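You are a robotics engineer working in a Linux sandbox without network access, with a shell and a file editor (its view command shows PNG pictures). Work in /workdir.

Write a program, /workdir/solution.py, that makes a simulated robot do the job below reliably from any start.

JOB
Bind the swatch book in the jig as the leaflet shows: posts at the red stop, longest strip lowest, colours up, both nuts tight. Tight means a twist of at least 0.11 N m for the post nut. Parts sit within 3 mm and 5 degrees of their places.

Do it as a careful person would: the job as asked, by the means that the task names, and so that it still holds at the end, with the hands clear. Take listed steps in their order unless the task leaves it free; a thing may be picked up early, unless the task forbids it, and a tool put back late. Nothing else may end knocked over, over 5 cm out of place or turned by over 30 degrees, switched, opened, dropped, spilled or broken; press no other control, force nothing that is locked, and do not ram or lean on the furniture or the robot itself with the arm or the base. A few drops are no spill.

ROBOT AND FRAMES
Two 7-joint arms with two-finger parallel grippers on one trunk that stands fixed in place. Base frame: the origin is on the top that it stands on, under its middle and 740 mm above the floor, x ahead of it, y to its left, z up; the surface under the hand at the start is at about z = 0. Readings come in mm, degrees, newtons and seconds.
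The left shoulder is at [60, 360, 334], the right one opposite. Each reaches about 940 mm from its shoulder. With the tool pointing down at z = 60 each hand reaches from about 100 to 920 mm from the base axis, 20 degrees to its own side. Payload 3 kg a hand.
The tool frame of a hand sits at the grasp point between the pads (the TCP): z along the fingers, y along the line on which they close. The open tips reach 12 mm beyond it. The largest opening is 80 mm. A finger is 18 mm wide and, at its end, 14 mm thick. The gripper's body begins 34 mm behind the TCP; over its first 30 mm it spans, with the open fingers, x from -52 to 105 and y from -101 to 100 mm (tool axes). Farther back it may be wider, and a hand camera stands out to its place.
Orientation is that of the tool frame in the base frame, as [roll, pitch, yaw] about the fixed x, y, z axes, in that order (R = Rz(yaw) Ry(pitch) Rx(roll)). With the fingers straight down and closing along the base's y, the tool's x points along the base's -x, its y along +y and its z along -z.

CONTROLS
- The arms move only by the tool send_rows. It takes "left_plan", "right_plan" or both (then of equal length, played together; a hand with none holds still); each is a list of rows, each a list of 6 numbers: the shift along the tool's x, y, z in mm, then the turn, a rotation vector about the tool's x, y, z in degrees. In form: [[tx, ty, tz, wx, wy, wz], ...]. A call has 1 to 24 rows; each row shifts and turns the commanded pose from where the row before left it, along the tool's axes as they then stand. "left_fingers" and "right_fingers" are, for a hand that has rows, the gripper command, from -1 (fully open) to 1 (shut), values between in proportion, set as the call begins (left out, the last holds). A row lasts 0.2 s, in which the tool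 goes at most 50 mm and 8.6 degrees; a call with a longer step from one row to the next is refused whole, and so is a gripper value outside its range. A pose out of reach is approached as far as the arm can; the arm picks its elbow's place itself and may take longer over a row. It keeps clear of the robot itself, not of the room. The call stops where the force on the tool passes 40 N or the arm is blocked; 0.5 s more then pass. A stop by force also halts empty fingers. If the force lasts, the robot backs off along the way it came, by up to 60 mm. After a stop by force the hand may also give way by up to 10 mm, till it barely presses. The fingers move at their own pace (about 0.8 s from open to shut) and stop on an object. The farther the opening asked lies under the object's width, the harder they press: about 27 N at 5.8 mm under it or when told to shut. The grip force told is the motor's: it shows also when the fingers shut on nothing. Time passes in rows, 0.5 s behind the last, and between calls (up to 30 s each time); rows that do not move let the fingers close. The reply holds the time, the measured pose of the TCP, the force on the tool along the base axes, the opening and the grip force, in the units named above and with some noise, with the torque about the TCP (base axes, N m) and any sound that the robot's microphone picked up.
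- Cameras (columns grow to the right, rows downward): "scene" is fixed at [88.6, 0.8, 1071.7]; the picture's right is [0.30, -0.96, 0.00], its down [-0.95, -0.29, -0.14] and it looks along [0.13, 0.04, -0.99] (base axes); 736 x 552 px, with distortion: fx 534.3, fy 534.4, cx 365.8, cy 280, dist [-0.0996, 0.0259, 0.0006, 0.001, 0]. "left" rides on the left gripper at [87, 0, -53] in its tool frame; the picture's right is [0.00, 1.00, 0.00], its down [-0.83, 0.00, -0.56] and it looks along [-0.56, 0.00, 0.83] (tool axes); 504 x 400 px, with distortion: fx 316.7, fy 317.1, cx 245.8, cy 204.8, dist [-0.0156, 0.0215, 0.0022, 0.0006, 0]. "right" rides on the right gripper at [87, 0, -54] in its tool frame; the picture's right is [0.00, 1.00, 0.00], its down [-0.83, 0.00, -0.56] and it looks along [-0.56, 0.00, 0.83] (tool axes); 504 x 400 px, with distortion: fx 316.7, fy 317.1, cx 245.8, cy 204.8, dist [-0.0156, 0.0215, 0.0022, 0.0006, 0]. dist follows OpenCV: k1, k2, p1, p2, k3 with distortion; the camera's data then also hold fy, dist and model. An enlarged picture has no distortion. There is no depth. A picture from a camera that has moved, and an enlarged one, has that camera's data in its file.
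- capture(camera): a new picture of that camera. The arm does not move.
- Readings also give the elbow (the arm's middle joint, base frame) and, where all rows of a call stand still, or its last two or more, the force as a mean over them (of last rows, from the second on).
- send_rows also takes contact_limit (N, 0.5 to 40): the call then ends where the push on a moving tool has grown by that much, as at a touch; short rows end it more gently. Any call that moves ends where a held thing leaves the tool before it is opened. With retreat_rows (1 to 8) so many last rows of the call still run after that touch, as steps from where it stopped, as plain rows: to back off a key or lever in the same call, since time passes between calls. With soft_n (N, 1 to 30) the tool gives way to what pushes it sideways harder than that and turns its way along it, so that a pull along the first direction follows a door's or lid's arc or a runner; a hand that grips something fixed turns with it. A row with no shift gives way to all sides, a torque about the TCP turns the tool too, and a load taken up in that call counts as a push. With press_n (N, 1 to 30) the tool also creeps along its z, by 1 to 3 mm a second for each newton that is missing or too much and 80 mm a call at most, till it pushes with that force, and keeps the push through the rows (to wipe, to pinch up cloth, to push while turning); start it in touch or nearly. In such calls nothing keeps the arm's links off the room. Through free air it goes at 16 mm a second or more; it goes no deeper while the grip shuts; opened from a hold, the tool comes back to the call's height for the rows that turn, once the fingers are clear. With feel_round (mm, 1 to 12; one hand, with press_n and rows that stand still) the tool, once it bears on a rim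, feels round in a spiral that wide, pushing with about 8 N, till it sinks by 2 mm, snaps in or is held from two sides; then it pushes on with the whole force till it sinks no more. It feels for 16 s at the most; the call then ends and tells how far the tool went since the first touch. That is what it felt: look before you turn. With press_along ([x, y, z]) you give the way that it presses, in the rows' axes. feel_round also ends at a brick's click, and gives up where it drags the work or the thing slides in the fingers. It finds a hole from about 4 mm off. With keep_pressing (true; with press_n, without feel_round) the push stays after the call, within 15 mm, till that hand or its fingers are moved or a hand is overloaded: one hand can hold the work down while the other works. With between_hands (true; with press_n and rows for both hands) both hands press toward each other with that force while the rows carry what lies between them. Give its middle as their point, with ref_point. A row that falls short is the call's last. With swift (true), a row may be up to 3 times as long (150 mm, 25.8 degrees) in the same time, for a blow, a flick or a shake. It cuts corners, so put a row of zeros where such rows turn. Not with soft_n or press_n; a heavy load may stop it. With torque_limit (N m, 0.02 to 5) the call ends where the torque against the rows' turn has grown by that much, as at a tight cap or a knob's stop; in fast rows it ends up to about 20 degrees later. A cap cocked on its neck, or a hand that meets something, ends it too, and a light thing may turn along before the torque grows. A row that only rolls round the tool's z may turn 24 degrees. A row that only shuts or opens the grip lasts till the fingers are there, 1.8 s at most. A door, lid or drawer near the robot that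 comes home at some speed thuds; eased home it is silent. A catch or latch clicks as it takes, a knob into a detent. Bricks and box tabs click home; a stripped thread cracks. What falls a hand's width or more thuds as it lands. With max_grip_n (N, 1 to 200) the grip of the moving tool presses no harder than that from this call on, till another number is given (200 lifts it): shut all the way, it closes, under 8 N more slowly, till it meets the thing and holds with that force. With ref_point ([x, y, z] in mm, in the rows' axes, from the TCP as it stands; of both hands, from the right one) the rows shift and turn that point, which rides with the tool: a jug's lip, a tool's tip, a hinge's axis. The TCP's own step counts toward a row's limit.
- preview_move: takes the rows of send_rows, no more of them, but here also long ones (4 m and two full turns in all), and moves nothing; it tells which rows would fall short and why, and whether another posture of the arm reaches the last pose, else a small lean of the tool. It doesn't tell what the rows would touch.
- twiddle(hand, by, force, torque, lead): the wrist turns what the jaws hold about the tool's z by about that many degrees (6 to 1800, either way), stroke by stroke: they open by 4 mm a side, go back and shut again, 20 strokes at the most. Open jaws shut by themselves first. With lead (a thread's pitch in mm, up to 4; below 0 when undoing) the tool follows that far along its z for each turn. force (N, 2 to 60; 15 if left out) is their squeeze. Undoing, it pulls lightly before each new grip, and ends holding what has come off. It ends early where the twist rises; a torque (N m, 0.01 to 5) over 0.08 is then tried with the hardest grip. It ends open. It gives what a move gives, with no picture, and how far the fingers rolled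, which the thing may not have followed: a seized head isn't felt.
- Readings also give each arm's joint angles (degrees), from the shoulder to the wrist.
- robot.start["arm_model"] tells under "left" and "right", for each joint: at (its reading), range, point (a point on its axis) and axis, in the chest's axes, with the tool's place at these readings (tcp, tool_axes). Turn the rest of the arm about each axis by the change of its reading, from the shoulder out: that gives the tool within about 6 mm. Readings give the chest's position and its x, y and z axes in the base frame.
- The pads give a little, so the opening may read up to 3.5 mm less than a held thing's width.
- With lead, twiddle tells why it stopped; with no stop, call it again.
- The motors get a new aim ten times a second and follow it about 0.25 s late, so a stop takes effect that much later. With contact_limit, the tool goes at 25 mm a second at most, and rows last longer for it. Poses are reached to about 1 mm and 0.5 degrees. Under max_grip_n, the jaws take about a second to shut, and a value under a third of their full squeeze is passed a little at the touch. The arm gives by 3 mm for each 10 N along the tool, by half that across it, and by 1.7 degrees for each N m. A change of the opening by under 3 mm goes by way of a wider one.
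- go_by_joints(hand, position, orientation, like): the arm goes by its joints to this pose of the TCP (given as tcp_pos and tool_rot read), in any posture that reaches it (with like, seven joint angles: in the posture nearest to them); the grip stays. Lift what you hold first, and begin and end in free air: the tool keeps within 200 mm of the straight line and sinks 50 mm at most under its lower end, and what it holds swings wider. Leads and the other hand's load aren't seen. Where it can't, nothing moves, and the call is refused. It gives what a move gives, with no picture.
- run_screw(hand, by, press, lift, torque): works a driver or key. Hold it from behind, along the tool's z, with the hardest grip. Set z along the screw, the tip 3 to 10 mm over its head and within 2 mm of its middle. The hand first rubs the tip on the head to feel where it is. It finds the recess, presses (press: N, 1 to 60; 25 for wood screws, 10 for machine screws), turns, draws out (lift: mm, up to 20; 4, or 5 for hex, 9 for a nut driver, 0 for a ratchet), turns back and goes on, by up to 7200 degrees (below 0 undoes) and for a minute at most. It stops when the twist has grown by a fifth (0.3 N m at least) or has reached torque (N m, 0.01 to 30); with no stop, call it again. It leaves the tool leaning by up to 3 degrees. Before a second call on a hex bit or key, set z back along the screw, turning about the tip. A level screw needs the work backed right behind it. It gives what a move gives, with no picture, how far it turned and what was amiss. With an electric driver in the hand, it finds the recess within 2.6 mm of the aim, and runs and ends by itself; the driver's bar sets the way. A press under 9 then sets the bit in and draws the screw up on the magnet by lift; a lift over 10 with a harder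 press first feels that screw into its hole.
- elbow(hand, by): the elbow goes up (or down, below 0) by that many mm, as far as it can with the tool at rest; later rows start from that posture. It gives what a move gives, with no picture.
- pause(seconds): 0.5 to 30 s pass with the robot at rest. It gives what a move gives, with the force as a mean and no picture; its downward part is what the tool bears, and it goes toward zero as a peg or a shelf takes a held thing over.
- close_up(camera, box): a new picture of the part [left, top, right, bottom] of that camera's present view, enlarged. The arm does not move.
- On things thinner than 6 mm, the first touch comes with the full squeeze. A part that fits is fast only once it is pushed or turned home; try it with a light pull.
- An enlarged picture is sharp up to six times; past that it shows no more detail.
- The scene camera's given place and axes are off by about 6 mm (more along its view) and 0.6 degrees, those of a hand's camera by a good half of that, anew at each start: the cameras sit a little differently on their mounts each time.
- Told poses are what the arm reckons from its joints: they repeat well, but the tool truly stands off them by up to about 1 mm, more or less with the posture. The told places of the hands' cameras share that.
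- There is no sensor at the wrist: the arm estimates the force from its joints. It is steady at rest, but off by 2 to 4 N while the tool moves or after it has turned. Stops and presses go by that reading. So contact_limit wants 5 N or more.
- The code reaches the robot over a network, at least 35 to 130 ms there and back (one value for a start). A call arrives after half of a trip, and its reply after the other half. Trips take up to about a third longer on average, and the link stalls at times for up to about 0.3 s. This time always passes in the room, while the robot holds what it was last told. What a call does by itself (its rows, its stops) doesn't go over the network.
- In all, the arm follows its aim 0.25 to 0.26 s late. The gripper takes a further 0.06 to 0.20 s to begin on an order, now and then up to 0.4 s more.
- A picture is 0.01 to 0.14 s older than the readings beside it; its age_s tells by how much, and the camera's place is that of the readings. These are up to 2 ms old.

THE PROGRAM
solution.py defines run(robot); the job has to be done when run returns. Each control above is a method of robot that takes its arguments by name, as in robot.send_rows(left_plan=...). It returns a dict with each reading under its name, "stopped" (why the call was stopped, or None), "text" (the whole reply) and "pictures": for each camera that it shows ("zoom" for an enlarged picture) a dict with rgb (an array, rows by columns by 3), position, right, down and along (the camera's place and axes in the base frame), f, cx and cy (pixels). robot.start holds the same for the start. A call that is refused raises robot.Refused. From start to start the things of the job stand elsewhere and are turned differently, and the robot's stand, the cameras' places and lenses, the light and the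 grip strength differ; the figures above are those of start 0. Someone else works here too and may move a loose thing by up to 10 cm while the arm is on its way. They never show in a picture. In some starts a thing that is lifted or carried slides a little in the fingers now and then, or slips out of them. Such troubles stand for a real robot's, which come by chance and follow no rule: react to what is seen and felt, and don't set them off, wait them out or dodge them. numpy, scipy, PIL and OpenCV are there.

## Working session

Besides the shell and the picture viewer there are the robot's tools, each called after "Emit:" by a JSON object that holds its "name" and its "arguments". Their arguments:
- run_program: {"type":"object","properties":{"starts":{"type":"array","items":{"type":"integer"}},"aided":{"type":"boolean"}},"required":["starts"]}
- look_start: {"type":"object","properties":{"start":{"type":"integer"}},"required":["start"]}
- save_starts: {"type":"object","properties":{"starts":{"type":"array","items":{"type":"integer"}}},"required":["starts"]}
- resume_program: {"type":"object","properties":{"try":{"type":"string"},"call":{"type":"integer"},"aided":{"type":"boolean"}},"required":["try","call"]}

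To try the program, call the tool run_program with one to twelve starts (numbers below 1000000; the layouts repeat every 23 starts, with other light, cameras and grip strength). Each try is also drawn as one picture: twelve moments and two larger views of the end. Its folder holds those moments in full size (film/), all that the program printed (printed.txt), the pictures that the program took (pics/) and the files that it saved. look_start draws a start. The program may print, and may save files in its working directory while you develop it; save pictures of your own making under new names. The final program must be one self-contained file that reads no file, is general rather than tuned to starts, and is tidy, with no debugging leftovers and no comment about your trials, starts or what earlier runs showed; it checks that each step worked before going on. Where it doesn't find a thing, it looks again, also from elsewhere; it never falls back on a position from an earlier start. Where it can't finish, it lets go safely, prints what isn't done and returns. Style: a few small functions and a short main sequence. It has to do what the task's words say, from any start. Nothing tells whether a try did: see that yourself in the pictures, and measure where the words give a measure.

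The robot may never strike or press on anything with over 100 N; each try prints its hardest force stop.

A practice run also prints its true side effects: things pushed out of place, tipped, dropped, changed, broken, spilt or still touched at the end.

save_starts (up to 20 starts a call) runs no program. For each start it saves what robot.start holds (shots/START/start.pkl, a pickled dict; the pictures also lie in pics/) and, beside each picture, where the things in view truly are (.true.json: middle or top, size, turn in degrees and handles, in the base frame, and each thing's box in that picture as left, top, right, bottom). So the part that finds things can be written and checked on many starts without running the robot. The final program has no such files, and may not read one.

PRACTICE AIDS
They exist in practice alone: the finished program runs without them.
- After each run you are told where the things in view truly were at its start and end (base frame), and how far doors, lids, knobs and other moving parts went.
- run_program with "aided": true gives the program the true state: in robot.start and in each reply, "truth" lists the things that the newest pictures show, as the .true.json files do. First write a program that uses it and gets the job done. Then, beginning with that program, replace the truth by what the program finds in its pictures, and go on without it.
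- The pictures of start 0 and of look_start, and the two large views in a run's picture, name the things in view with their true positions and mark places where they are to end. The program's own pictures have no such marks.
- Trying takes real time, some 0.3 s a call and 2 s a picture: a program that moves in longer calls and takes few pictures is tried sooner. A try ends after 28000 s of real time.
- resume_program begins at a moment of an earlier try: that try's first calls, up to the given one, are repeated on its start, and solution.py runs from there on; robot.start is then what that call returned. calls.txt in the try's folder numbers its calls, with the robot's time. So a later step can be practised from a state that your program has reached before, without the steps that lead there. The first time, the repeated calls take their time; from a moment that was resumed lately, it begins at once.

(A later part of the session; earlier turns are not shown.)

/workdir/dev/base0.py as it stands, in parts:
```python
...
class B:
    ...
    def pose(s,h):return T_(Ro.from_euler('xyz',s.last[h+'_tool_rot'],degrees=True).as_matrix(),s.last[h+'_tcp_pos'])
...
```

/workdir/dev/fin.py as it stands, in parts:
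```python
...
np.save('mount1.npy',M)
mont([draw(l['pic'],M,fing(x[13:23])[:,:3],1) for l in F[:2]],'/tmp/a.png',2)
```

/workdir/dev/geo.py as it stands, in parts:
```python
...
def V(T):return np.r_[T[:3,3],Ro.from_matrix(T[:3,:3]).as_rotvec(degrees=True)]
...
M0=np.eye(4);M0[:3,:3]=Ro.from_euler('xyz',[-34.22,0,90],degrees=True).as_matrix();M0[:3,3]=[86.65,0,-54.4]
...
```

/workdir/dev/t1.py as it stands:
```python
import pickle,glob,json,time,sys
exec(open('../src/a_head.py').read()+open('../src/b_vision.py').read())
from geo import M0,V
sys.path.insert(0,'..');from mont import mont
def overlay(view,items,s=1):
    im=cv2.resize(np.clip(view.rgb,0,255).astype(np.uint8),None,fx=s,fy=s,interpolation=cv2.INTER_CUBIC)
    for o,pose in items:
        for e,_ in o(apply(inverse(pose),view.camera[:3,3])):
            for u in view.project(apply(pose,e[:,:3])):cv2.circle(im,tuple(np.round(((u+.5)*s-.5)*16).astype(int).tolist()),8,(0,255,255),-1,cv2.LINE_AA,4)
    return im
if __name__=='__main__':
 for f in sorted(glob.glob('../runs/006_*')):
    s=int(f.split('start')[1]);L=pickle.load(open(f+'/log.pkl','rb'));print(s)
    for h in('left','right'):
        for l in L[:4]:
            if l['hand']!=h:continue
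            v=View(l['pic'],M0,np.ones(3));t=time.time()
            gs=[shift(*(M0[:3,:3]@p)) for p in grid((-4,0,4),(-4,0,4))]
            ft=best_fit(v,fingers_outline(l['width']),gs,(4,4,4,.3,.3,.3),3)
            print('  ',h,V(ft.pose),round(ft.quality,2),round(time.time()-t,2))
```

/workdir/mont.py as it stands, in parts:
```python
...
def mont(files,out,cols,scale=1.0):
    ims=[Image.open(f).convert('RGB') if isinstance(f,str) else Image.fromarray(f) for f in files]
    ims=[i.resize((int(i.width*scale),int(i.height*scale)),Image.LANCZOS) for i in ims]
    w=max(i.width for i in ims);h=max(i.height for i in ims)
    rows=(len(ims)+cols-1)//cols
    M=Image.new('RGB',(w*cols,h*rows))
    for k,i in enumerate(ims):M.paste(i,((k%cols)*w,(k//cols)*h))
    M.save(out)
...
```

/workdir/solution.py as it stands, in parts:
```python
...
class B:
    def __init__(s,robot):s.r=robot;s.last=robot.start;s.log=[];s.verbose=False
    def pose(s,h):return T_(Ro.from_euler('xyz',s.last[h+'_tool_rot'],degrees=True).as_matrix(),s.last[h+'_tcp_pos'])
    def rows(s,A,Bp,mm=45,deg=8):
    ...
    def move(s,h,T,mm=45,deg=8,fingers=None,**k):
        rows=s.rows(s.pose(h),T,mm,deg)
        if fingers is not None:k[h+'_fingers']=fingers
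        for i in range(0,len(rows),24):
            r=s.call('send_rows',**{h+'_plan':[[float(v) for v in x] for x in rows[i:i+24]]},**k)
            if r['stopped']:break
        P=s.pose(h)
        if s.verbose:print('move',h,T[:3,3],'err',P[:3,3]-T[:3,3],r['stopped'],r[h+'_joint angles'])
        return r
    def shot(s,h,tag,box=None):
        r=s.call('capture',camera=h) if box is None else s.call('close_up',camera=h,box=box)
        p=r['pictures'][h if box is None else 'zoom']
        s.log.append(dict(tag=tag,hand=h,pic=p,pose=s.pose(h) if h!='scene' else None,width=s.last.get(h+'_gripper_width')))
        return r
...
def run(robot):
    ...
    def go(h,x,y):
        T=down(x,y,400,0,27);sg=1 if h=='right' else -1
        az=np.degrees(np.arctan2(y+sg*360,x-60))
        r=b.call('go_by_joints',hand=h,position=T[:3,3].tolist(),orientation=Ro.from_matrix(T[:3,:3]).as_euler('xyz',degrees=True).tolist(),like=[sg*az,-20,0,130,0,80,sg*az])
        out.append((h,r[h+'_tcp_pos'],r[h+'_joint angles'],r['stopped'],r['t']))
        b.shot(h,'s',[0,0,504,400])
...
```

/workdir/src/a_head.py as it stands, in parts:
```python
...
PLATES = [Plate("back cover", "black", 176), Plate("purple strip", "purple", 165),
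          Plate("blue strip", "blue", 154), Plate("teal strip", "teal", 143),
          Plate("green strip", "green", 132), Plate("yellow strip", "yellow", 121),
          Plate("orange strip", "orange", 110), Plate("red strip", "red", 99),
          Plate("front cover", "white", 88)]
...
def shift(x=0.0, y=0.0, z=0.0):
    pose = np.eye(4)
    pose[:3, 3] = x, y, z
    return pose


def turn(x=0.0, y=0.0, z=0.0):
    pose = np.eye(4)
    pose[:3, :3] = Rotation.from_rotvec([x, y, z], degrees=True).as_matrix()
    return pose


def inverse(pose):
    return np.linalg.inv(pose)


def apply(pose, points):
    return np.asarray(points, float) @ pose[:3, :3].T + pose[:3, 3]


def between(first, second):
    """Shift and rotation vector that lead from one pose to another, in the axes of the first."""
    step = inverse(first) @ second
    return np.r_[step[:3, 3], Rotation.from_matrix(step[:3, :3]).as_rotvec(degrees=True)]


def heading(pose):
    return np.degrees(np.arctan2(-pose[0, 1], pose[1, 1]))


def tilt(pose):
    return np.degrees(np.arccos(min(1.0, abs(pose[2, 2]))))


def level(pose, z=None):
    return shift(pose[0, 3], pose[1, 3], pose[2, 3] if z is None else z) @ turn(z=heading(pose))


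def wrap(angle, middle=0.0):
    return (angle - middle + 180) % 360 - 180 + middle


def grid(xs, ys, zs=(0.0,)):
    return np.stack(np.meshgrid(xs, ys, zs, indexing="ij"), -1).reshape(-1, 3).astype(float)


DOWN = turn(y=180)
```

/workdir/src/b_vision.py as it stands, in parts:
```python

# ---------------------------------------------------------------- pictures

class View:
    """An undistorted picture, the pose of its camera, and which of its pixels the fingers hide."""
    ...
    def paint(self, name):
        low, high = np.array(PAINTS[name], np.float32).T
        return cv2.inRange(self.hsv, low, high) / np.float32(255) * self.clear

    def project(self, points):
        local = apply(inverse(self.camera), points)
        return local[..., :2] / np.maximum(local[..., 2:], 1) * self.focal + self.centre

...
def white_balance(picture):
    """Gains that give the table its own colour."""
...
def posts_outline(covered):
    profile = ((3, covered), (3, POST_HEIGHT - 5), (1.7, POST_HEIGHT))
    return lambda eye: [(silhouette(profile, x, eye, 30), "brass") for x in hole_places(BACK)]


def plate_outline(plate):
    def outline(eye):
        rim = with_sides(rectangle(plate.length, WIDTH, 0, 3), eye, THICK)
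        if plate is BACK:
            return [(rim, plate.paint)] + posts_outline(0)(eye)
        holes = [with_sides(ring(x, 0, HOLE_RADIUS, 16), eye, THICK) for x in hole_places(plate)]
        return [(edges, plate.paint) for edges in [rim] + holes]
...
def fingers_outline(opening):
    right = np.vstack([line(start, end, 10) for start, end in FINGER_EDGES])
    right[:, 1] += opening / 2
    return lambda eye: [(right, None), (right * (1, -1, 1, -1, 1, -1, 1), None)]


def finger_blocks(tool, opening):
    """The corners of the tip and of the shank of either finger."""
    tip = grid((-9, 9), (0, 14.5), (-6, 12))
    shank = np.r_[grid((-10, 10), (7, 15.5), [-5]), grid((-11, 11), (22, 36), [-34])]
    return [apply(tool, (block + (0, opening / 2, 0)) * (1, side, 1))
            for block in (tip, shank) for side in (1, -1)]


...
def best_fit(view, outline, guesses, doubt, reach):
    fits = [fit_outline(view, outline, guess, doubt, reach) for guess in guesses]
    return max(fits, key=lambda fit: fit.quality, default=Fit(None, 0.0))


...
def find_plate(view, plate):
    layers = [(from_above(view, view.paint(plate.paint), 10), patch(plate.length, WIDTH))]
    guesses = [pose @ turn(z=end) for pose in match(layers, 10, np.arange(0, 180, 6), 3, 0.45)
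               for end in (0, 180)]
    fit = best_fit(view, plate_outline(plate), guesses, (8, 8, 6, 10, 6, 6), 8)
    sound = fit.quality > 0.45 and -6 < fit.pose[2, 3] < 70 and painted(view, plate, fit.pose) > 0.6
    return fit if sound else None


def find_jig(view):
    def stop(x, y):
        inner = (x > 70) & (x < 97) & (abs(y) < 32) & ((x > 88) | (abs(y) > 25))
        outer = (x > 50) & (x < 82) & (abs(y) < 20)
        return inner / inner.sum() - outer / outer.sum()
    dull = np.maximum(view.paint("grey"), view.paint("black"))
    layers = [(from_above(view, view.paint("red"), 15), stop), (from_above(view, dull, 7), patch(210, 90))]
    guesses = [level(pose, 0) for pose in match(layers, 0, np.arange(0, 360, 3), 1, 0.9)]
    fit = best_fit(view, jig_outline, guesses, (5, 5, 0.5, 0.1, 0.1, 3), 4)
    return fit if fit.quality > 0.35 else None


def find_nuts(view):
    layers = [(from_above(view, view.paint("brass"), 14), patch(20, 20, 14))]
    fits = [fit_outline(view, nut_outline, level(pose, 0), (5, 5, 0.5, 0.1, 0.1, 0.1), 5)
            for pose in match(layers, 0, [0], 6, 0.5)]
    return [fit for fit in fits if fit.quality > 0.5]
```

```bash
cd /workdir/dev; cat > t2.py <<'E'
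from t1 import *
ims=[]
for f in sorted(glob.glob('../runs/006_*')):
    s=int(f.split('start')[1]);L=pickle.load(open(f+'/log.pkl','rb'));print(s)
    th=json.load(open(f'../shots/{s%23}/pics/000_scene.true.json'))['things']
    for h in('left','right'):
        Ls=[l for l in L[:4] if l['hand']==h]
        gs=[shift(*(M0[:3,:3]@p)) for p in grid((-6,-3,0,3,6),(-6,-3,0,3,6),(-4,0,4))]
        fts=[best_fit(View(l['pic'],M0,np.ones(3)),fingers_outline(l['width']),gs,(4,4,4,.3,.3,.3),2) for l in Ls]
        ft=max(fts,key=lambda f:f.quality);M=inverse(ft.pose)@M0
        print(' ',h,[(V(f.pose)[:3],round(f.quality,2)) for f in fts])
        for l in Ls:
            t=time.time();v=View(l['pic'],l['pose']@M,white_balance(Ls[-1]['pic']),finger_blocks(l['pose'],l['width']));it=[];o=''
            for p in PLATES:
                r=find_plate(v,p)
                if r:
                    tr=[t for t in th if t['size'][0]==p.length][0]
                    o+=f" {p.paint[:3]} {r.quality:.2f}/{np.hypot(*(r.pose[:2,3]-tr['centre'][:2])):.0f}/{wrap(heading(r.pose)-180-tr['yaw']):.0f}/{tilt(r.pose)-tr['tilt']:.0f}";it.append((plate_outline(p),r.pose))
            r=find_jig(v)
            if r:o+=f" JIG {r.quality:.2f} {r.pose[:2,3].round()} {heading(r.pose):.1f}";it.append((jig_outline,r.pose))
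            for r in find_nuts(v):o+=f" NUT {r.quality:.2f} {r.pose[:2,3].round()}";it.append((nut_outline,r.pose))
            print('    ',o,round(time.time()-t,1))
E
python3 t2.py | sed 's/np.float64//g;s/array//g'
```

```text
0
  left [(([ 0.08, -1.19,  3.3 ]), (0.98)), (([ 0.05, -1.24,  3.28]), (0.88))]
      blu 1.00/4/0/1 gre 0.99/4/0/1 2.3
      bla 0.83/3/-0/0 blu 1.00/1/1/-1 tea 1.00/1/0/2 gre 0.99/1/-0/1 red 1.00/2/0/2 JIG 0.72 [270.  -2.] 90.5 NUT 0.59 [378. -39.] 3.0
  right [(([ 0.37, -0.99,  4.42]), (0.89)), (([ 0.17, -0.92,  4.47]), (0.67))]
      bla 0.97/2/0/1 blu 1.00/2/2/-2 tea 1.00/1/0/1 gre 0.99/1/0/2 yel 1.00/3/0/1 ora 1.00/3/-0/1 red 1.00/1/0/2 whi 1.00/2/-0/2 NUT 0.98 [ 373. -267.] 3.6
      bla 0.80/12/-0/1 pur 1.00/2/0/-2 yel 1.00/1/0/4 ora 1.00/1/-0/3 whi 1.00/3/-1/2 JIG 0.76 [270.  -2.] 89.9 NUT 1.00 [ 373. -267.] NUT 0.87 [ 482. -250.] NUT 0.55 [ 290. -338.] NUT 0.58 [ 204. -605.] NUT 0.53 [ 205. -569.] 3.3
10
  left [(([-0.6 ,  1.28, -0.9 ]), (0.82)), (([-0.71,  1.2 , -0.75]), (0.82))]
      blu 0.99/2/0/-10 tea 0.99/4/1/1 gre 0.99/3/-0/2 whi 0.49/701/0/1 NUT 0.53 [256. 363.] NUT 0.57 [255. 443.] 2.8
      bla 0.95/1/0/-1 blu 1.00/1/0/0 tea 1.00/1/0/1 gre 0.99/1/-0/2 red 1.00/1/-0/2 whi 0.74/285/-92/10 JIG 0.90 [269. 100.] 90.0 3.1
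  right [(([ 0.83, -2.63, -0.4 ]), (0.92)), (([ 0.71, -2.6 , -0.33]), (0.9))]
      bla 0.95/4/-0/0 pur 1.00/7/1/-0 tea 1.00/3/-0/1 yel 1.00/5/-0/2 ora 0.99/6/-0/1 red 0.99/3/-0/2 whi 1.00/5/-1/1 JIG 0.74 [266.  99.] 89.7 NUT 1.00 [ 469. -155.] NUT 0.98 [ 412. -247.] NUT 0.52 [253. 284.] 3.0
      pur 0.98/3/1/-0 yel 1.00/3/-0/3 ora 1.00/3/-0/3 whi 1.00/3/-1/2 NUT 0.78 [ 414. -247.] NUT 0.90 [ 470. -156.] 2.8
2
  left [(([-1.34, -1.62,  2.16]), (0.79)), (([-1.51, -1.7 ,  2.36]), (0.84))]
      bla 0.93/2/1/-3 blu 1.00/2/0/2 tea 1.00/0/-0/-1 gre 0.99/1/0/5 red 1.00/1/0/2 JIG 0.65 [272. 303.] 90.0 2.4
      bla 0.94/1/-0/0 blu 1.00/4/1/1 tea 1.00/4/1/-1 gre 0.98/3/0/1 yel 1.00/2/-0/2 ora 1.00/2/0/0 red 0.93/1/0/3 whi 1.00/1/0/2 NUT 1.00 [360. 144.] NUT 1.00 [473.  73.] 3.9
  right [(([-3.35, -0.93,  0.2 ]), (0.89)), (([-3.35, -0.92,  0.31]), (0.85))]
      bla 0.60/3/0/-11 pur 1.00/3/1/-2 yel 1.00/3/0/3 ora 1.00/3/0/3 whi 1.00/3/0/3 JIG 0.86 [272. 302.] 90.2 NUT 0.87 [474.  73.] NUT 0.52 [ 206. -306.] 2.7
      pur 1.00/3/0/-1 yel 0.99/3/0/1 ora 1.00/3/0/1 NUT 0.92 [474.  72.] NUT 0.55 [ 206. -306.] 2.4
24
  left [(([2.13, 1.21, 0.69]), (0.9)), (([2.13, 1.2 , 0.59]), (0.85))]
      bla 0.51/430/11/1 blu 1.00/3/0/1 gre 1.00/4/-0/0 2.5
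      bla 0.85/4/0/0 blu 1.00/2/0/2 tea 1.00/3/-1/-0 gre 1.00/2/-0/2 red 1.00/3/-0/1 whi 0.52/874/53/5 JIG 0.95 [269.  -2.] 89.8 2.6
  right [(([ 3.32, -1.55, -3.01]), (0.96)), (([ 3.31, -1.55, -3.13]), (0.86))]
      bla 0.92/3/0/-0 blu 1.00/2/1/1 tea 1.00/3/0/-1 gre 0.99/2/0/1 yel 1.00/1/-0/1 ora 1.00/1/-0/2 red 1.00/2/0/1 whi 1.00/1/-0/2 JIG 0.79 [269.   0.] 90.0 NUT 0.98 [ 439. -176.] NUT 1.00 [ 425. -294.] 2.9
      pur 1.00/1/0/-3 yel 1.00/1/0/3 ora 1.00/1/0/2 whi 1.00/1/-0/1 JIG 0.88 [269.  -0.] 90.0 NUT 0.72 [ 425. -295.] NUT 0.88 [ 439. -178.] NUT 0.52 [ 204. -605.] 2.6
3
  left [(([-1.99,  2.16,  1.96]), (0.73)), (([-2.03,  2.11,  2.11]), (0.84))]
      bla 0.89/3/-0/1 blu 1.00/2/1/1 tea 1.00/2/-0/1 gre 0.98/2/-0/2 red 0.99/2/-0/1 whi 0.96/4/-1/2 JIG 0.87 [267. 399.] 89.8 NUT 0.57 [255. 588.] 2.6
      bla 0.94/7/-0/1 pur 0.68/3/-0/-3 tea 1.00/2/0/1 gre 0.46/11/-179/8 yel 1.00/3/-0/1 ora 1.00/3/0/1 red 0.99/2/0/1 whi 1.00/3/-1/4 JIG 0.85 [268. 399.] 89.8 NUT 0.83 [440. 202.] NUT 0.95 [367. 141.] NUT 0.53 [256. 667.] 3.0
  right [(([-0.05, -1.01,  2.64]), (0.83)), (([ 0.06, -1.  ,  2.48]), (0.77))]
      pur 0.99/3/0/-1 yel 1.00/3/0/2 ora 1.00/3/1/3 whi 1.00/1/0/1 NUT 0.92 [445. 205.] NUT 1.00 [373. 146.] NUT 0.52 [ 208. -202.] NUT 0.56 [540. 422.] 2.6
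      pur 0.99/2/0/-4 yel 0.57/288/-179/19 whi 0.59/626/77/16 NUT 0.58 [ 208. -513.] NUT 0.52 [ 196. -245.] 2.7
6
  left [(([ 2.31, -1.04, -0.26]), (0.77)), (([ 2.35, -1.04, -0.5 ]), (0.81))]
      blu 0.93/1/-0/0 tea 1.00/1/0/1 gre 0.98/1/0/1 red 1.00/0/0/1 JIG 0.83 [271. 302.] 89.9 NUT 0.54 [380. 278.] 2.6
      bla 0.66/5/0/-6 blu 0.99/3/0/3 tea 1.00/3/0/0 gre 0.98/3/0/2 yel 1.00/1/-0/1 ora 1.00/1/-0/0 red 1.00/2/1/4 whi 1.00/1/-2/-3 JIG 0.77 [271. 301.] 90.0 NUT 0.95 [378. 128.] NUT 1.00 [451. 122.] 2.7
  right [(([-1.14,  0.29, -0.72]), (0.85)), (([-1.16,  0.33, -0.65]), (0.81))]
      bla 0.78/4/-0/0 pur 0.99/1/0/-1 yel 1.00/1/-0/3 ora 1.00/1/-0/3 whi 0.96/3/1/-4 JIG 0.80 [271. 301.] 90.0 NUT 0.85 [451. 121.] NUT 1.00 [379. 128.] NUT 0.55 [380. 344.] 2.9
      pur 0.99/3/-1/-0 yel 1.00/3/-0/2 ora 1.00/3/-0/0 NUT 0.57 [ 206. -576.] 2.8
9
  left [(([ 2.91, -0.18, -3.14]), (0.85)), (([ 2.86, -0.2 , -2.92]), (0.88))]
      bla 0.51/593/61/-3 blu 1.00/2/-1/-1 tea 1.00/3/-0/2 gre 1.00/2/-1/3 red 1.00/4/-1/2 JIG 0.81 [219. 348.] 90.1 3.2
      bla 0.96/1/-1/-0 tea 1.00/0/-0/1 gre 0.94/2/-0/3 yel 1.00/3/-0/1 ora 1.00/5/-1/2 red 0.96/0/0/4 JIG 0.78 [219. 348.] 89.7 NUT 0.92 [328. 128.] NUT 1.00 [442. 114.] 3.5
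  right [(([-0.05, -3.97, -4.13]), (0.86)), (([-0.07, -4.  , -4.14]), (0.99))]
      bla 0.89/1/-1/-0 pur 0.99/2/1/-1 yel 1.00/1/1/2 ora 1.00/1/0/1 NUT 0.73 [443. 116.] NUT 0.63 [ 152. -256.] 3.4
      pur 1.00/1/1/-5 ora 1.00/3/-0/0 whi 0.62/691/2/5 NUT 0.57 [ 153. -256.] 2.8
```

```bash
cd /workdir/src; python3 - <<'E'
s=open('b_vision.py').read()
s=s.replace("""        outer = (x > 50) & (x < 82) & (abs(y) < 20)
""","""        outer = (x > 50) & (x < 112) & (abs(y) < 20) & (abs(x - 92) > 10)
""").replace("np.arange(0, 360, 3), 1, 0.9)","np.arange(0, 360, 3), 3, 0.7)").replace("fit.quality > 0.35","fit.quality > 0.5").replace("fit.quality > 0.45","fit.quality > 0.58").replace("if fit.quality > 0.5]","if fit.quality > 0.68]")
open('b_vision.py','w').write(s)
E
cat > c_arm.py <<'E'

# ---------------------------------------------------------------- an arm

class Arm:
    """One arm with its gripper and camera. aim is the commanded pose, pose the measured one."""

    def __init__(self, robot, side):
        self.robot, self.side, self.sign = robot, side, 1 if side == "left" else -1
        self.shoulder = np.add(robot.start["arm_model"][side]["point"][0], robot.start["chest position"])
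        self.read(robot.start)
        self.aim = self.pose
        self.lens = robot.start["pictures"][side]
        camera = shift(*self.lens["position"])
        camera[:3, :3] = Rotation.from_matrix(
            np.c_[self.lens["right"], self.lens["down"], self.lens["along"]]).as_matrix()
        self.mount, self.balance = inverse(self.pose) @ camera, np.ones(3)

    def read(self, reply):
        self.pose = shift(*reply[self.side + "_tcp_pos"])
        self.pose[:3, :3] = Rotation.from_euler("xyz", reply[self.side + "_tool_rot"], degrees=True).as_matrix()
        self.opening = reply[self.side + "_gripper_width"]
        self.force = np.array(reply[self.side + "_ft_force"])
        self.joints = reply[self.side + "_joint angles"]
        return reply

    def look(self, around=None):
        """A picture from the hand's camera, enlarged round some points if they are given."""
        size = np.array(self.lens["rgb"].shape[1::-1])
        low, high = np.zeros(2), size
        if around is not None:
            local = apply(inverse(self.pose @ self.mount), around)
            pixels = local[:, :2] / np.maximum(local[:, 2:], 1) * self.lens["f"] + (self.lens["cx"], self.lens["cy"])
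            low, high = np.clip(pixels.min(0), 0, size - 90), np.clip(pixels.max(0), 0, size)
            high = np.maximum(high, low + 90)
        reply = self.robot.close_up(camera=self.side, box=[int(value) for value in (*low, *high)])
        return View(reply["pictures"]["zoom"], self.pose @ self.mount, self.balance,
                    finger_blocks(self.pose, self.opening))

    def wrist(self, tool):
        """For the elbow-up posture at a tool pose: shoulder-to-wrist distance and last joint angle."""
        x, y, z = apply(inverse(tool), self.shoulder)
        return np.hypot(np.hypot(x, y) - 88, z + 207), wrap(self.sign * np.degrees(np.arctan2(y, x)), -45)

    def rows(self, poses, pace):
        rows, here = [], self.aim
        for pose in poses:
            way = between(here, pose)
            count = int(max(np.linalg.norm(way[:3]) / pace, np.linalg.norm(way[3:]) / 8)) + 1
            rows += [[*way[:3] @ turn(*way[3:] * k / count)[:3, :3] / count, *way[3:] / count]
                     for k in range(count)]
            here = pose
        return np.array(rows).tolist()

    def move(self, *poses, pace=40.0, opening=None, **options):
        """Goes straight through the poses at pace mm a row; False if the call was stopped."""
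        rows = self.rows(poses, pace)
        if opening is not None:
            options[self.side + "_fingers"] = float(1 - opening / 40)
        for first in range(0, len(rows), 24):
            reply = self.read(self.robot.send_rows(**{self.side + "_plan": rows[first:first + 24]}, **options))
            if reply["stopped"]:
                self.aim = self.pose
                return False
        strayed = np.abs(between(self.pose, poses[-1])).max() > 4
        self.aim = self.pose if strayed or "press_n" in options or "soft_n" in options else poses[-1]
        return True

    def fingers(self, opening, **options):
        self.move(self.aim, opening=opening, **options)

    def can_follow(self, poses):
        return "short" not in self.robot.preview_move(**{self.side + "_plan": [
            between(a, b).tolist() for a, b in zip([self.aim] + poses, poses)]})["text"]

    def route(self, target, height):
        """Poses up, round the arm's own base and down, turning the way that the last joint allows."""
        ends = [self.aim.copy(), target.copy()]
        for end in ends:
            end[2, 3] = max(end[2, 3], height)
        spokes = [complex(*(end[:2, 3] - self.shoulder[:2])) for end in ends]
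        last_joint = wrap(self.wrist(ends[0])[1], self.joints[6]), self.wrist(ends[1])[1]
        swing = self.sign * (last_joint[1] - last_joint[0]) + np.degrees(np.diff(np.angle(spokes))[0])
        swing = wrap(heading(ends[1]) - heading(ends[0]), swing)
        lean = between(turn(z=swing) @ ends[0], ends[1])[3:]
        poses = []
        for share in np.linspace(0, 1, 2 + int(max(abs(swing) / 40, abs(spokes[1] - spokes[0]) / 78))):
            point = (1 - share) * ends[0][:3, 3] + share * ends[1][:3, 3]
            spoke = point[:2] - self.shoulder[:2]
            least = np.interp(share, (0, 1), np.minimum(np.abs(spokes), 310))
            point[:2] = self.shoulder[:2] + spoke * max(1, least / np.linalg.norm(spoke))
            pose = turn(z=share * swing) @ ends[0] @ turn(*share * lean)
            pose[:3, 3] = point
            poses.append(pose)
        return poses + [target]

    def repose(self, target):
        """Goes to a pose in free air by the joints, in the elbow-up posture."""
        x, y = target[:2, 3] - self.shoulder[:2]
        like = [-self.sign * np.degrees(np.arctan2(y, x)), 0, 0, 135, 0, 45, self.wrist(target)[1]]
        angles = Rotation.from_matrix(target[:3, :3]).as_euler("xyz", degrees=True)
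        try:
            reply = self.read(self.robot.go_by_joints(hand=self.side, position=target[:3, 3].tolist(),
                                                      orientation=angles.tolist(), like=np.array(like).tolist()))
        except self.robot.Refused:
            return False
        self.aim = self.pose if reply["stopped"] else target
        return not reply["stopped"]

    def travel(self, target, height, **options):
        return self.move(*self.route(target, height), **options)

    def settle(self, target, within=0.3):
        """Comes down on a pose, again and again till the joints' friction leaves it close enough.

        Gives the small shift that the command needs for the tool to stand there.
        """
        bias = np.eye(4)
        self.move(target)
        for _ in range(6):
            error = between(self.pose, target)
            if np.hypot(*error[:2]) < within and abs(error[5]) < 0.8 * within and abs(error[2]) < 2 * within:
                break
            bias = bias @ shift(*0.7 * error[:3]) @ turn(*0.7 * error[3:])
            self.move(target @ bias @ shift(z=-3), target @ bias)
        return bias

E
cat > ../dev/hooks.py <<'E'

# ---- practice-only logging
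import pickle as _pk, sys as _sys, time as _time
np.set_printoptions(precision=2, suppress=True, linewidth=220)
_LOG = open('log.txt', 'w'); _N = [0]; _T = [0]
def dbg(*a):
    print(f'[{_N[0]} {_T[0]:.0f}s]', *a, file=_LOG, flush=True)
def PV(T): return None if T is None else np.r_[T[:3, 3], heading(T), tilt(T)]
class _Spy:
    def __init__(s, r): s._r = r; s.start = r.start; s.Refused = r.Refused
    def __getattr__(s, n):
        def f(**k):
            _N[0] += 1
            fr = _sys._getframe(1); who = []
            while fr and len(who) < 4: who.append(fr.f_code.co_name); fr = fr.f_back
            try: r = getattr(s._r, n)(**k)
            except s._r.Refused as e:
                dbg('  REFUSED', n, e); raise
            _T[0] = r.get('t', _T[0])
            h = k.get('hand') or ('left' if 'left_plan' in k else 'right')
            if n == 'preview_move': dbg('  preview', h, r['text'][:230])
            elif n in ('close_up', 'capture'): s.truth = r.get('truth')
            else:
                extra = [l for l in r['text'].split('\n') if not l.startswith(('t:', 'left_', 'right_', 'chest', 'left joints', 'right joints'))]
                dbg('  ', '<'.join(w for w in who if w not in ('move', '_run', 'run')), h[0], r[h + '_tcp_pos'], r[h + '_tool_rot'], 'F', r[h + '_ft_force'], 'w', r[h + '_gripper_width'], 'q', [round(q) for q in r[h + '_joint angles']], {a: b for a, b in k.items() if not a.endswith(('plan', 'fingers')) and a not in ('hand', 'position', 'orientation', 'like')} or '', extra or '')
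            return r
        return f
_vi = View.__init__
def _vinit(self, picture, camera, balance, fingers=()):
    _vi(self, picture, camera, balance, fingers); self.n = _N[0]
    _pk.dump((picture, camera, balance, fingers), open(f'v{_N[0]:03d}.pkl', 'wb'))
View.__init__ = _vinit
_fo = fit_outline; _bf = best_fit; _deep = [0]; _FITS = open('fits.pkl', 'wb')
def _note(view, outline, fit, guess):
    if fit.pose is None: return
    who = _sys._getframe(2).f_code.co_name
    dbg('  FIT', who, 'view', view.n, PV(fit.pose), 'q %.2f' % fit.quality, 'moved', between(guess, fit.pose) if guess is not None else '')
    _pk.dump((view.n, who, fit.quality, fit.pose, guess, np.vstack([view.project(apply(fit.pose, e[:, :3])) for e, _ in outline(apply(inverse(fit.pose), view.camera[:3, 3]))])), _FITS); _FITS.flush()
def fit_outline(view, outline, guess, *a):
    fit = _fo(view, outline, guess, *a)
    if not _deep[0]: _note(view, outline, fit, guess)
    return fit
def best_fit(view, outline, guesses, *a):
    guesses = list(guesses)
    _deep[0] += 1; fit = _bf(view, outline, guesses, *a); _deep[0] -= 1
    _note(view, outline, fit, guesses[0] if guesses else None); return fit
_run = run
def run(robot):
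    t = _time.process_time()
    try: _run(_Spy(robot))
    finally: dbg('cpu', _time.process_time() - t)
E
cat > ../dev/ov.py <<'E'
# usage: ov.py rundir cols scale view...
import sys,pickle,cv2,numpy as np
sys.path.insert(0,'/workdir');from mont import mont
d=sys.argv[1];F=[]
with open(d+'/fits.pkl','rb') as f:
    while True:
        try:F.append(pickle.load(f))
        except EOFError:break
s=float(sys.argv[3]);ims=[]
for n in map(int,sys.argv[4:]):
    p=pickle.load(open(f'{d}/v{n:03d}.pkl','rb'))[0]
    im=cv2.resize(p['rgb'],None,fx=s,fy=s,interpolation=cv2.INTER_CUBIC if s>1 else cv2.INTER_AREA)
    for k,who,q,_,_,uv in F:
        if k==n:
            for u in np.clip(uv,-2000,2000):cv2.circle(im,tuple(np.round(((u+.5)*s-.5)*16).astype(int).tolist()),8,(0,255,255) if q>.58 else (255,0,255),-1,cv2.LINE_AA,4)
    cv2.putText(im,str(n),(5,18),0,.6,(255,255,0),2);ims.append(im)
mont(ims,'/tmp/a.png',int(sys.argv[2]))
E
cat > ../dev/x1.py <<'E'

def tool_at(x,y,z,yaw=0,lean=0): return shift(x,y,z)@turn(z=yaw)@DOWN@turn(y=lean)
def calibrate(arm):
    view=arm.look()
    arm.balance=white_balance({'rgb':view.rgb})
    gs=[arm.pose@shift(*(arm.mount[:3,:3]@p)) for p in grid((-6,-3,0,3,6),(-6,-3,0,3,6),(-4,0,4))]
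    fit=best_fit(View({'rgb':view.rgb.astype(np.uint8),'f':view.focal,'cx':view.centre[0],'cy':view.centre[1]},view.camera,np.ones(3)),fingers_outline(arm.opening),gs,(4,4,4,.3,.3,.3),2)
    arm.mount=inverse(fit.pose)@view.camera
def run(robot):
    L,R=Arm(robot,'left'),Arm(robot,'right')
    R.move(shift(z=100)@R.aim);R.repose(tool_at(350,-600,380,-40))
    L.move(shift(z=100)@L.aim);L.repose(tool_at(340,200,400,0,27))
    calibrate(L);v=L.look()
    P={p:find_plate(v,p) for p in PLATES};jig=find_jig(v).pose
    L.travel(jig@shift(10,0,130)@turn(z=180)@DOWN,130)
    jig=fit_outline(L.look(),jig_outline,jig,(3,3,1,.1,.1,2),4).pose
    book=jig@shift(z=19)
    for k,p in enumerate([PLATES[i] for i in (0,2,3,8)]):
        dbg('=====',p)
        pose=P[p].pose
        rel=shift(46,0,29)@turn(z=90)@DOWN if k==0 else shift(p.length/2-min(60,p.length/2),0,8.5)@turn(z=180)@DOWN
        L.travel(level(pose)@shift(15,0,120)@turn(z=90 if k==0 else 180)@DOWN,110,opening=80)
        pose=fit_outline(L.look(),plate_outline(p),pose,(8,8,6,10,6,6),8).pose
        L.move(pose@rel@shift(z=-30),opening=68 if k==0 else 56)
        pose=fit_outline(L.look(),plate_outline(p),pose,(3,3,3,3,3,3),3).pose
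        if tilt(pose)<1.5:pose=level(pose)
        b=L.settle(pose@rel@shift(z=-6))
        L.move(pose@rel@b,pace=1.5,contact_limit=8)
        L.fingers(0)
        L.move(shift(z=25)@L.aim,pace=10)
        held=inverse(L.pose)@fit_outline(L.look(),plate_outline(p),L.pose@inverse(rel),(3,3,3,3,3,3),4).pose
        dbg('held',between(inverse(rel),held))
        seat=book@shift(z=3*k)
        top=book@shift(z=3.4+1.5 if k==0 else 34+3+1.5)
        L.travel(top@shift(z=15)@inverse(held),90)
        held=inverse(L.pose)@fit_outline(L.look(),plate_outline(p),L.pose@held,(3,3,3,3,3,3),4).pose
        b=L.settle(top@inverse(held))
        L.move(seat@shift(z=0 if k==0 else 1)@inverse(held)@b,pace=1.5,contact_limit=10)
        dbg('seat',between(seat,L.pose@held))
        L.fingers(L.opening+10)
        L.move(shift(z=45)@L.aim,pace=15)
        v=L.look()
        fit_outline(v,plate_outline(p),seat,(3,3,3,3,3,3),3)
        fit_outline(v,posts_outline(3*k),book,(1,1,.3,.1,.1,1),2)
        L.look(apply(book,grid((10,82),(-10,10),(0,34))))
E
cd ..; cat src/a_head.py src/b_vision.py src/c_arm.py dev/x1.py dev/hooks.py > solution.py
```

```text
(no output)
```

Emit:
{"name": "run_program", "arguments": {"starts": [5], "aided": true}}

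```text
start 5: the program ran to its end; ended at 120 s after 107 calls; force stops 0; side effects: none; picture: runs/007_start5/film.png
truly, at the start (base frame, mm): back cover middle [414.0, 214.0, 19.0], turned -60.0 degrees; colour strip middle [390.0, -400.0, 2.0], turned 7.0 degrees; colour strip middle [386.0, 372.0, 2.0], turned 0.0 degrees; colour strip middle [270.0, 225.0, 14.0], turned 0.0 degrees; colour strip middle [270.0, 300.0, 14.0], turned 0.0 degrees; colour strip middle [267.0, -221.0, 14.0], turned 1.0 degrees; colour strip middle [270.0, -300.0, 14.0], turned 0.0 degrees; colour strip middle [270.0, 150.0, 14.0], turned 0.0 degrees; front cover middle [154.0, -83.0, 2.0], turned 5.0 degrees; post nut middle [411.0, -188.0, 12.0], turned 4.0 degrees; post nut middle [467.0, -313.0, 12.0], turned 127.0 degrees; green ink can middle [635.0, -330.0, 46.0], turned -87.0 degrees; leaflet middle [606.0, -15.0, 133.0], turned -88.0 degrees; orange ink can middle [645.0, -465.0, 46.0], turned -80.0 degrees; keeper bar middle [335.0, -510.0, 15.0], turned 0.0 degrees
truly, at the end (base frame, mm): back cover middle [265.0, -18.0, 37.0], turned -94.0 degrees; colour strip middle [390.0, -400.0, 2.0], turned 7.0 degrees; colour strip middle [207.0, -76.0, 6.0], turned -92.0 degrees; colour strip middle [323.0, -4.0, 8.0], turned -88.0 degrees; colour strip middle [270.0, 300.0, 14.0], turned 0.0 degrees; colour strip middle [267.0, -221.0, 14.0], turned 1.0 degrees; colour strip middle [270.0, -300.0, 14.0], turned 0.0 degrees; front cover middle [274.0, 2.0, 45.0], turned -92.0 degrees; post nut middle [411.0, -188.0, 12.0], turned 4.0 degrees; post nut middle [467.0, -313.0, 12.0], turned 127.0 degrees; leaflet middle [606.0, -15.0, 133.0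], turned -88.0 degrees; thumb nut middle [400.0, -590.0, 13.0], turned 180.0 degrees; thumb nut middle [400.0, -658.0, 13.0], turned 180.0 degrees; keeper bar middle [335.0, -510.0, 15.0], turned 0.0 degrees; glass ball middle [197.0, -583.0, 16.0], turned -90.0 degrees; steel ball middle [197.0, -625.0, 16.0], turned -90.0 degrees
```

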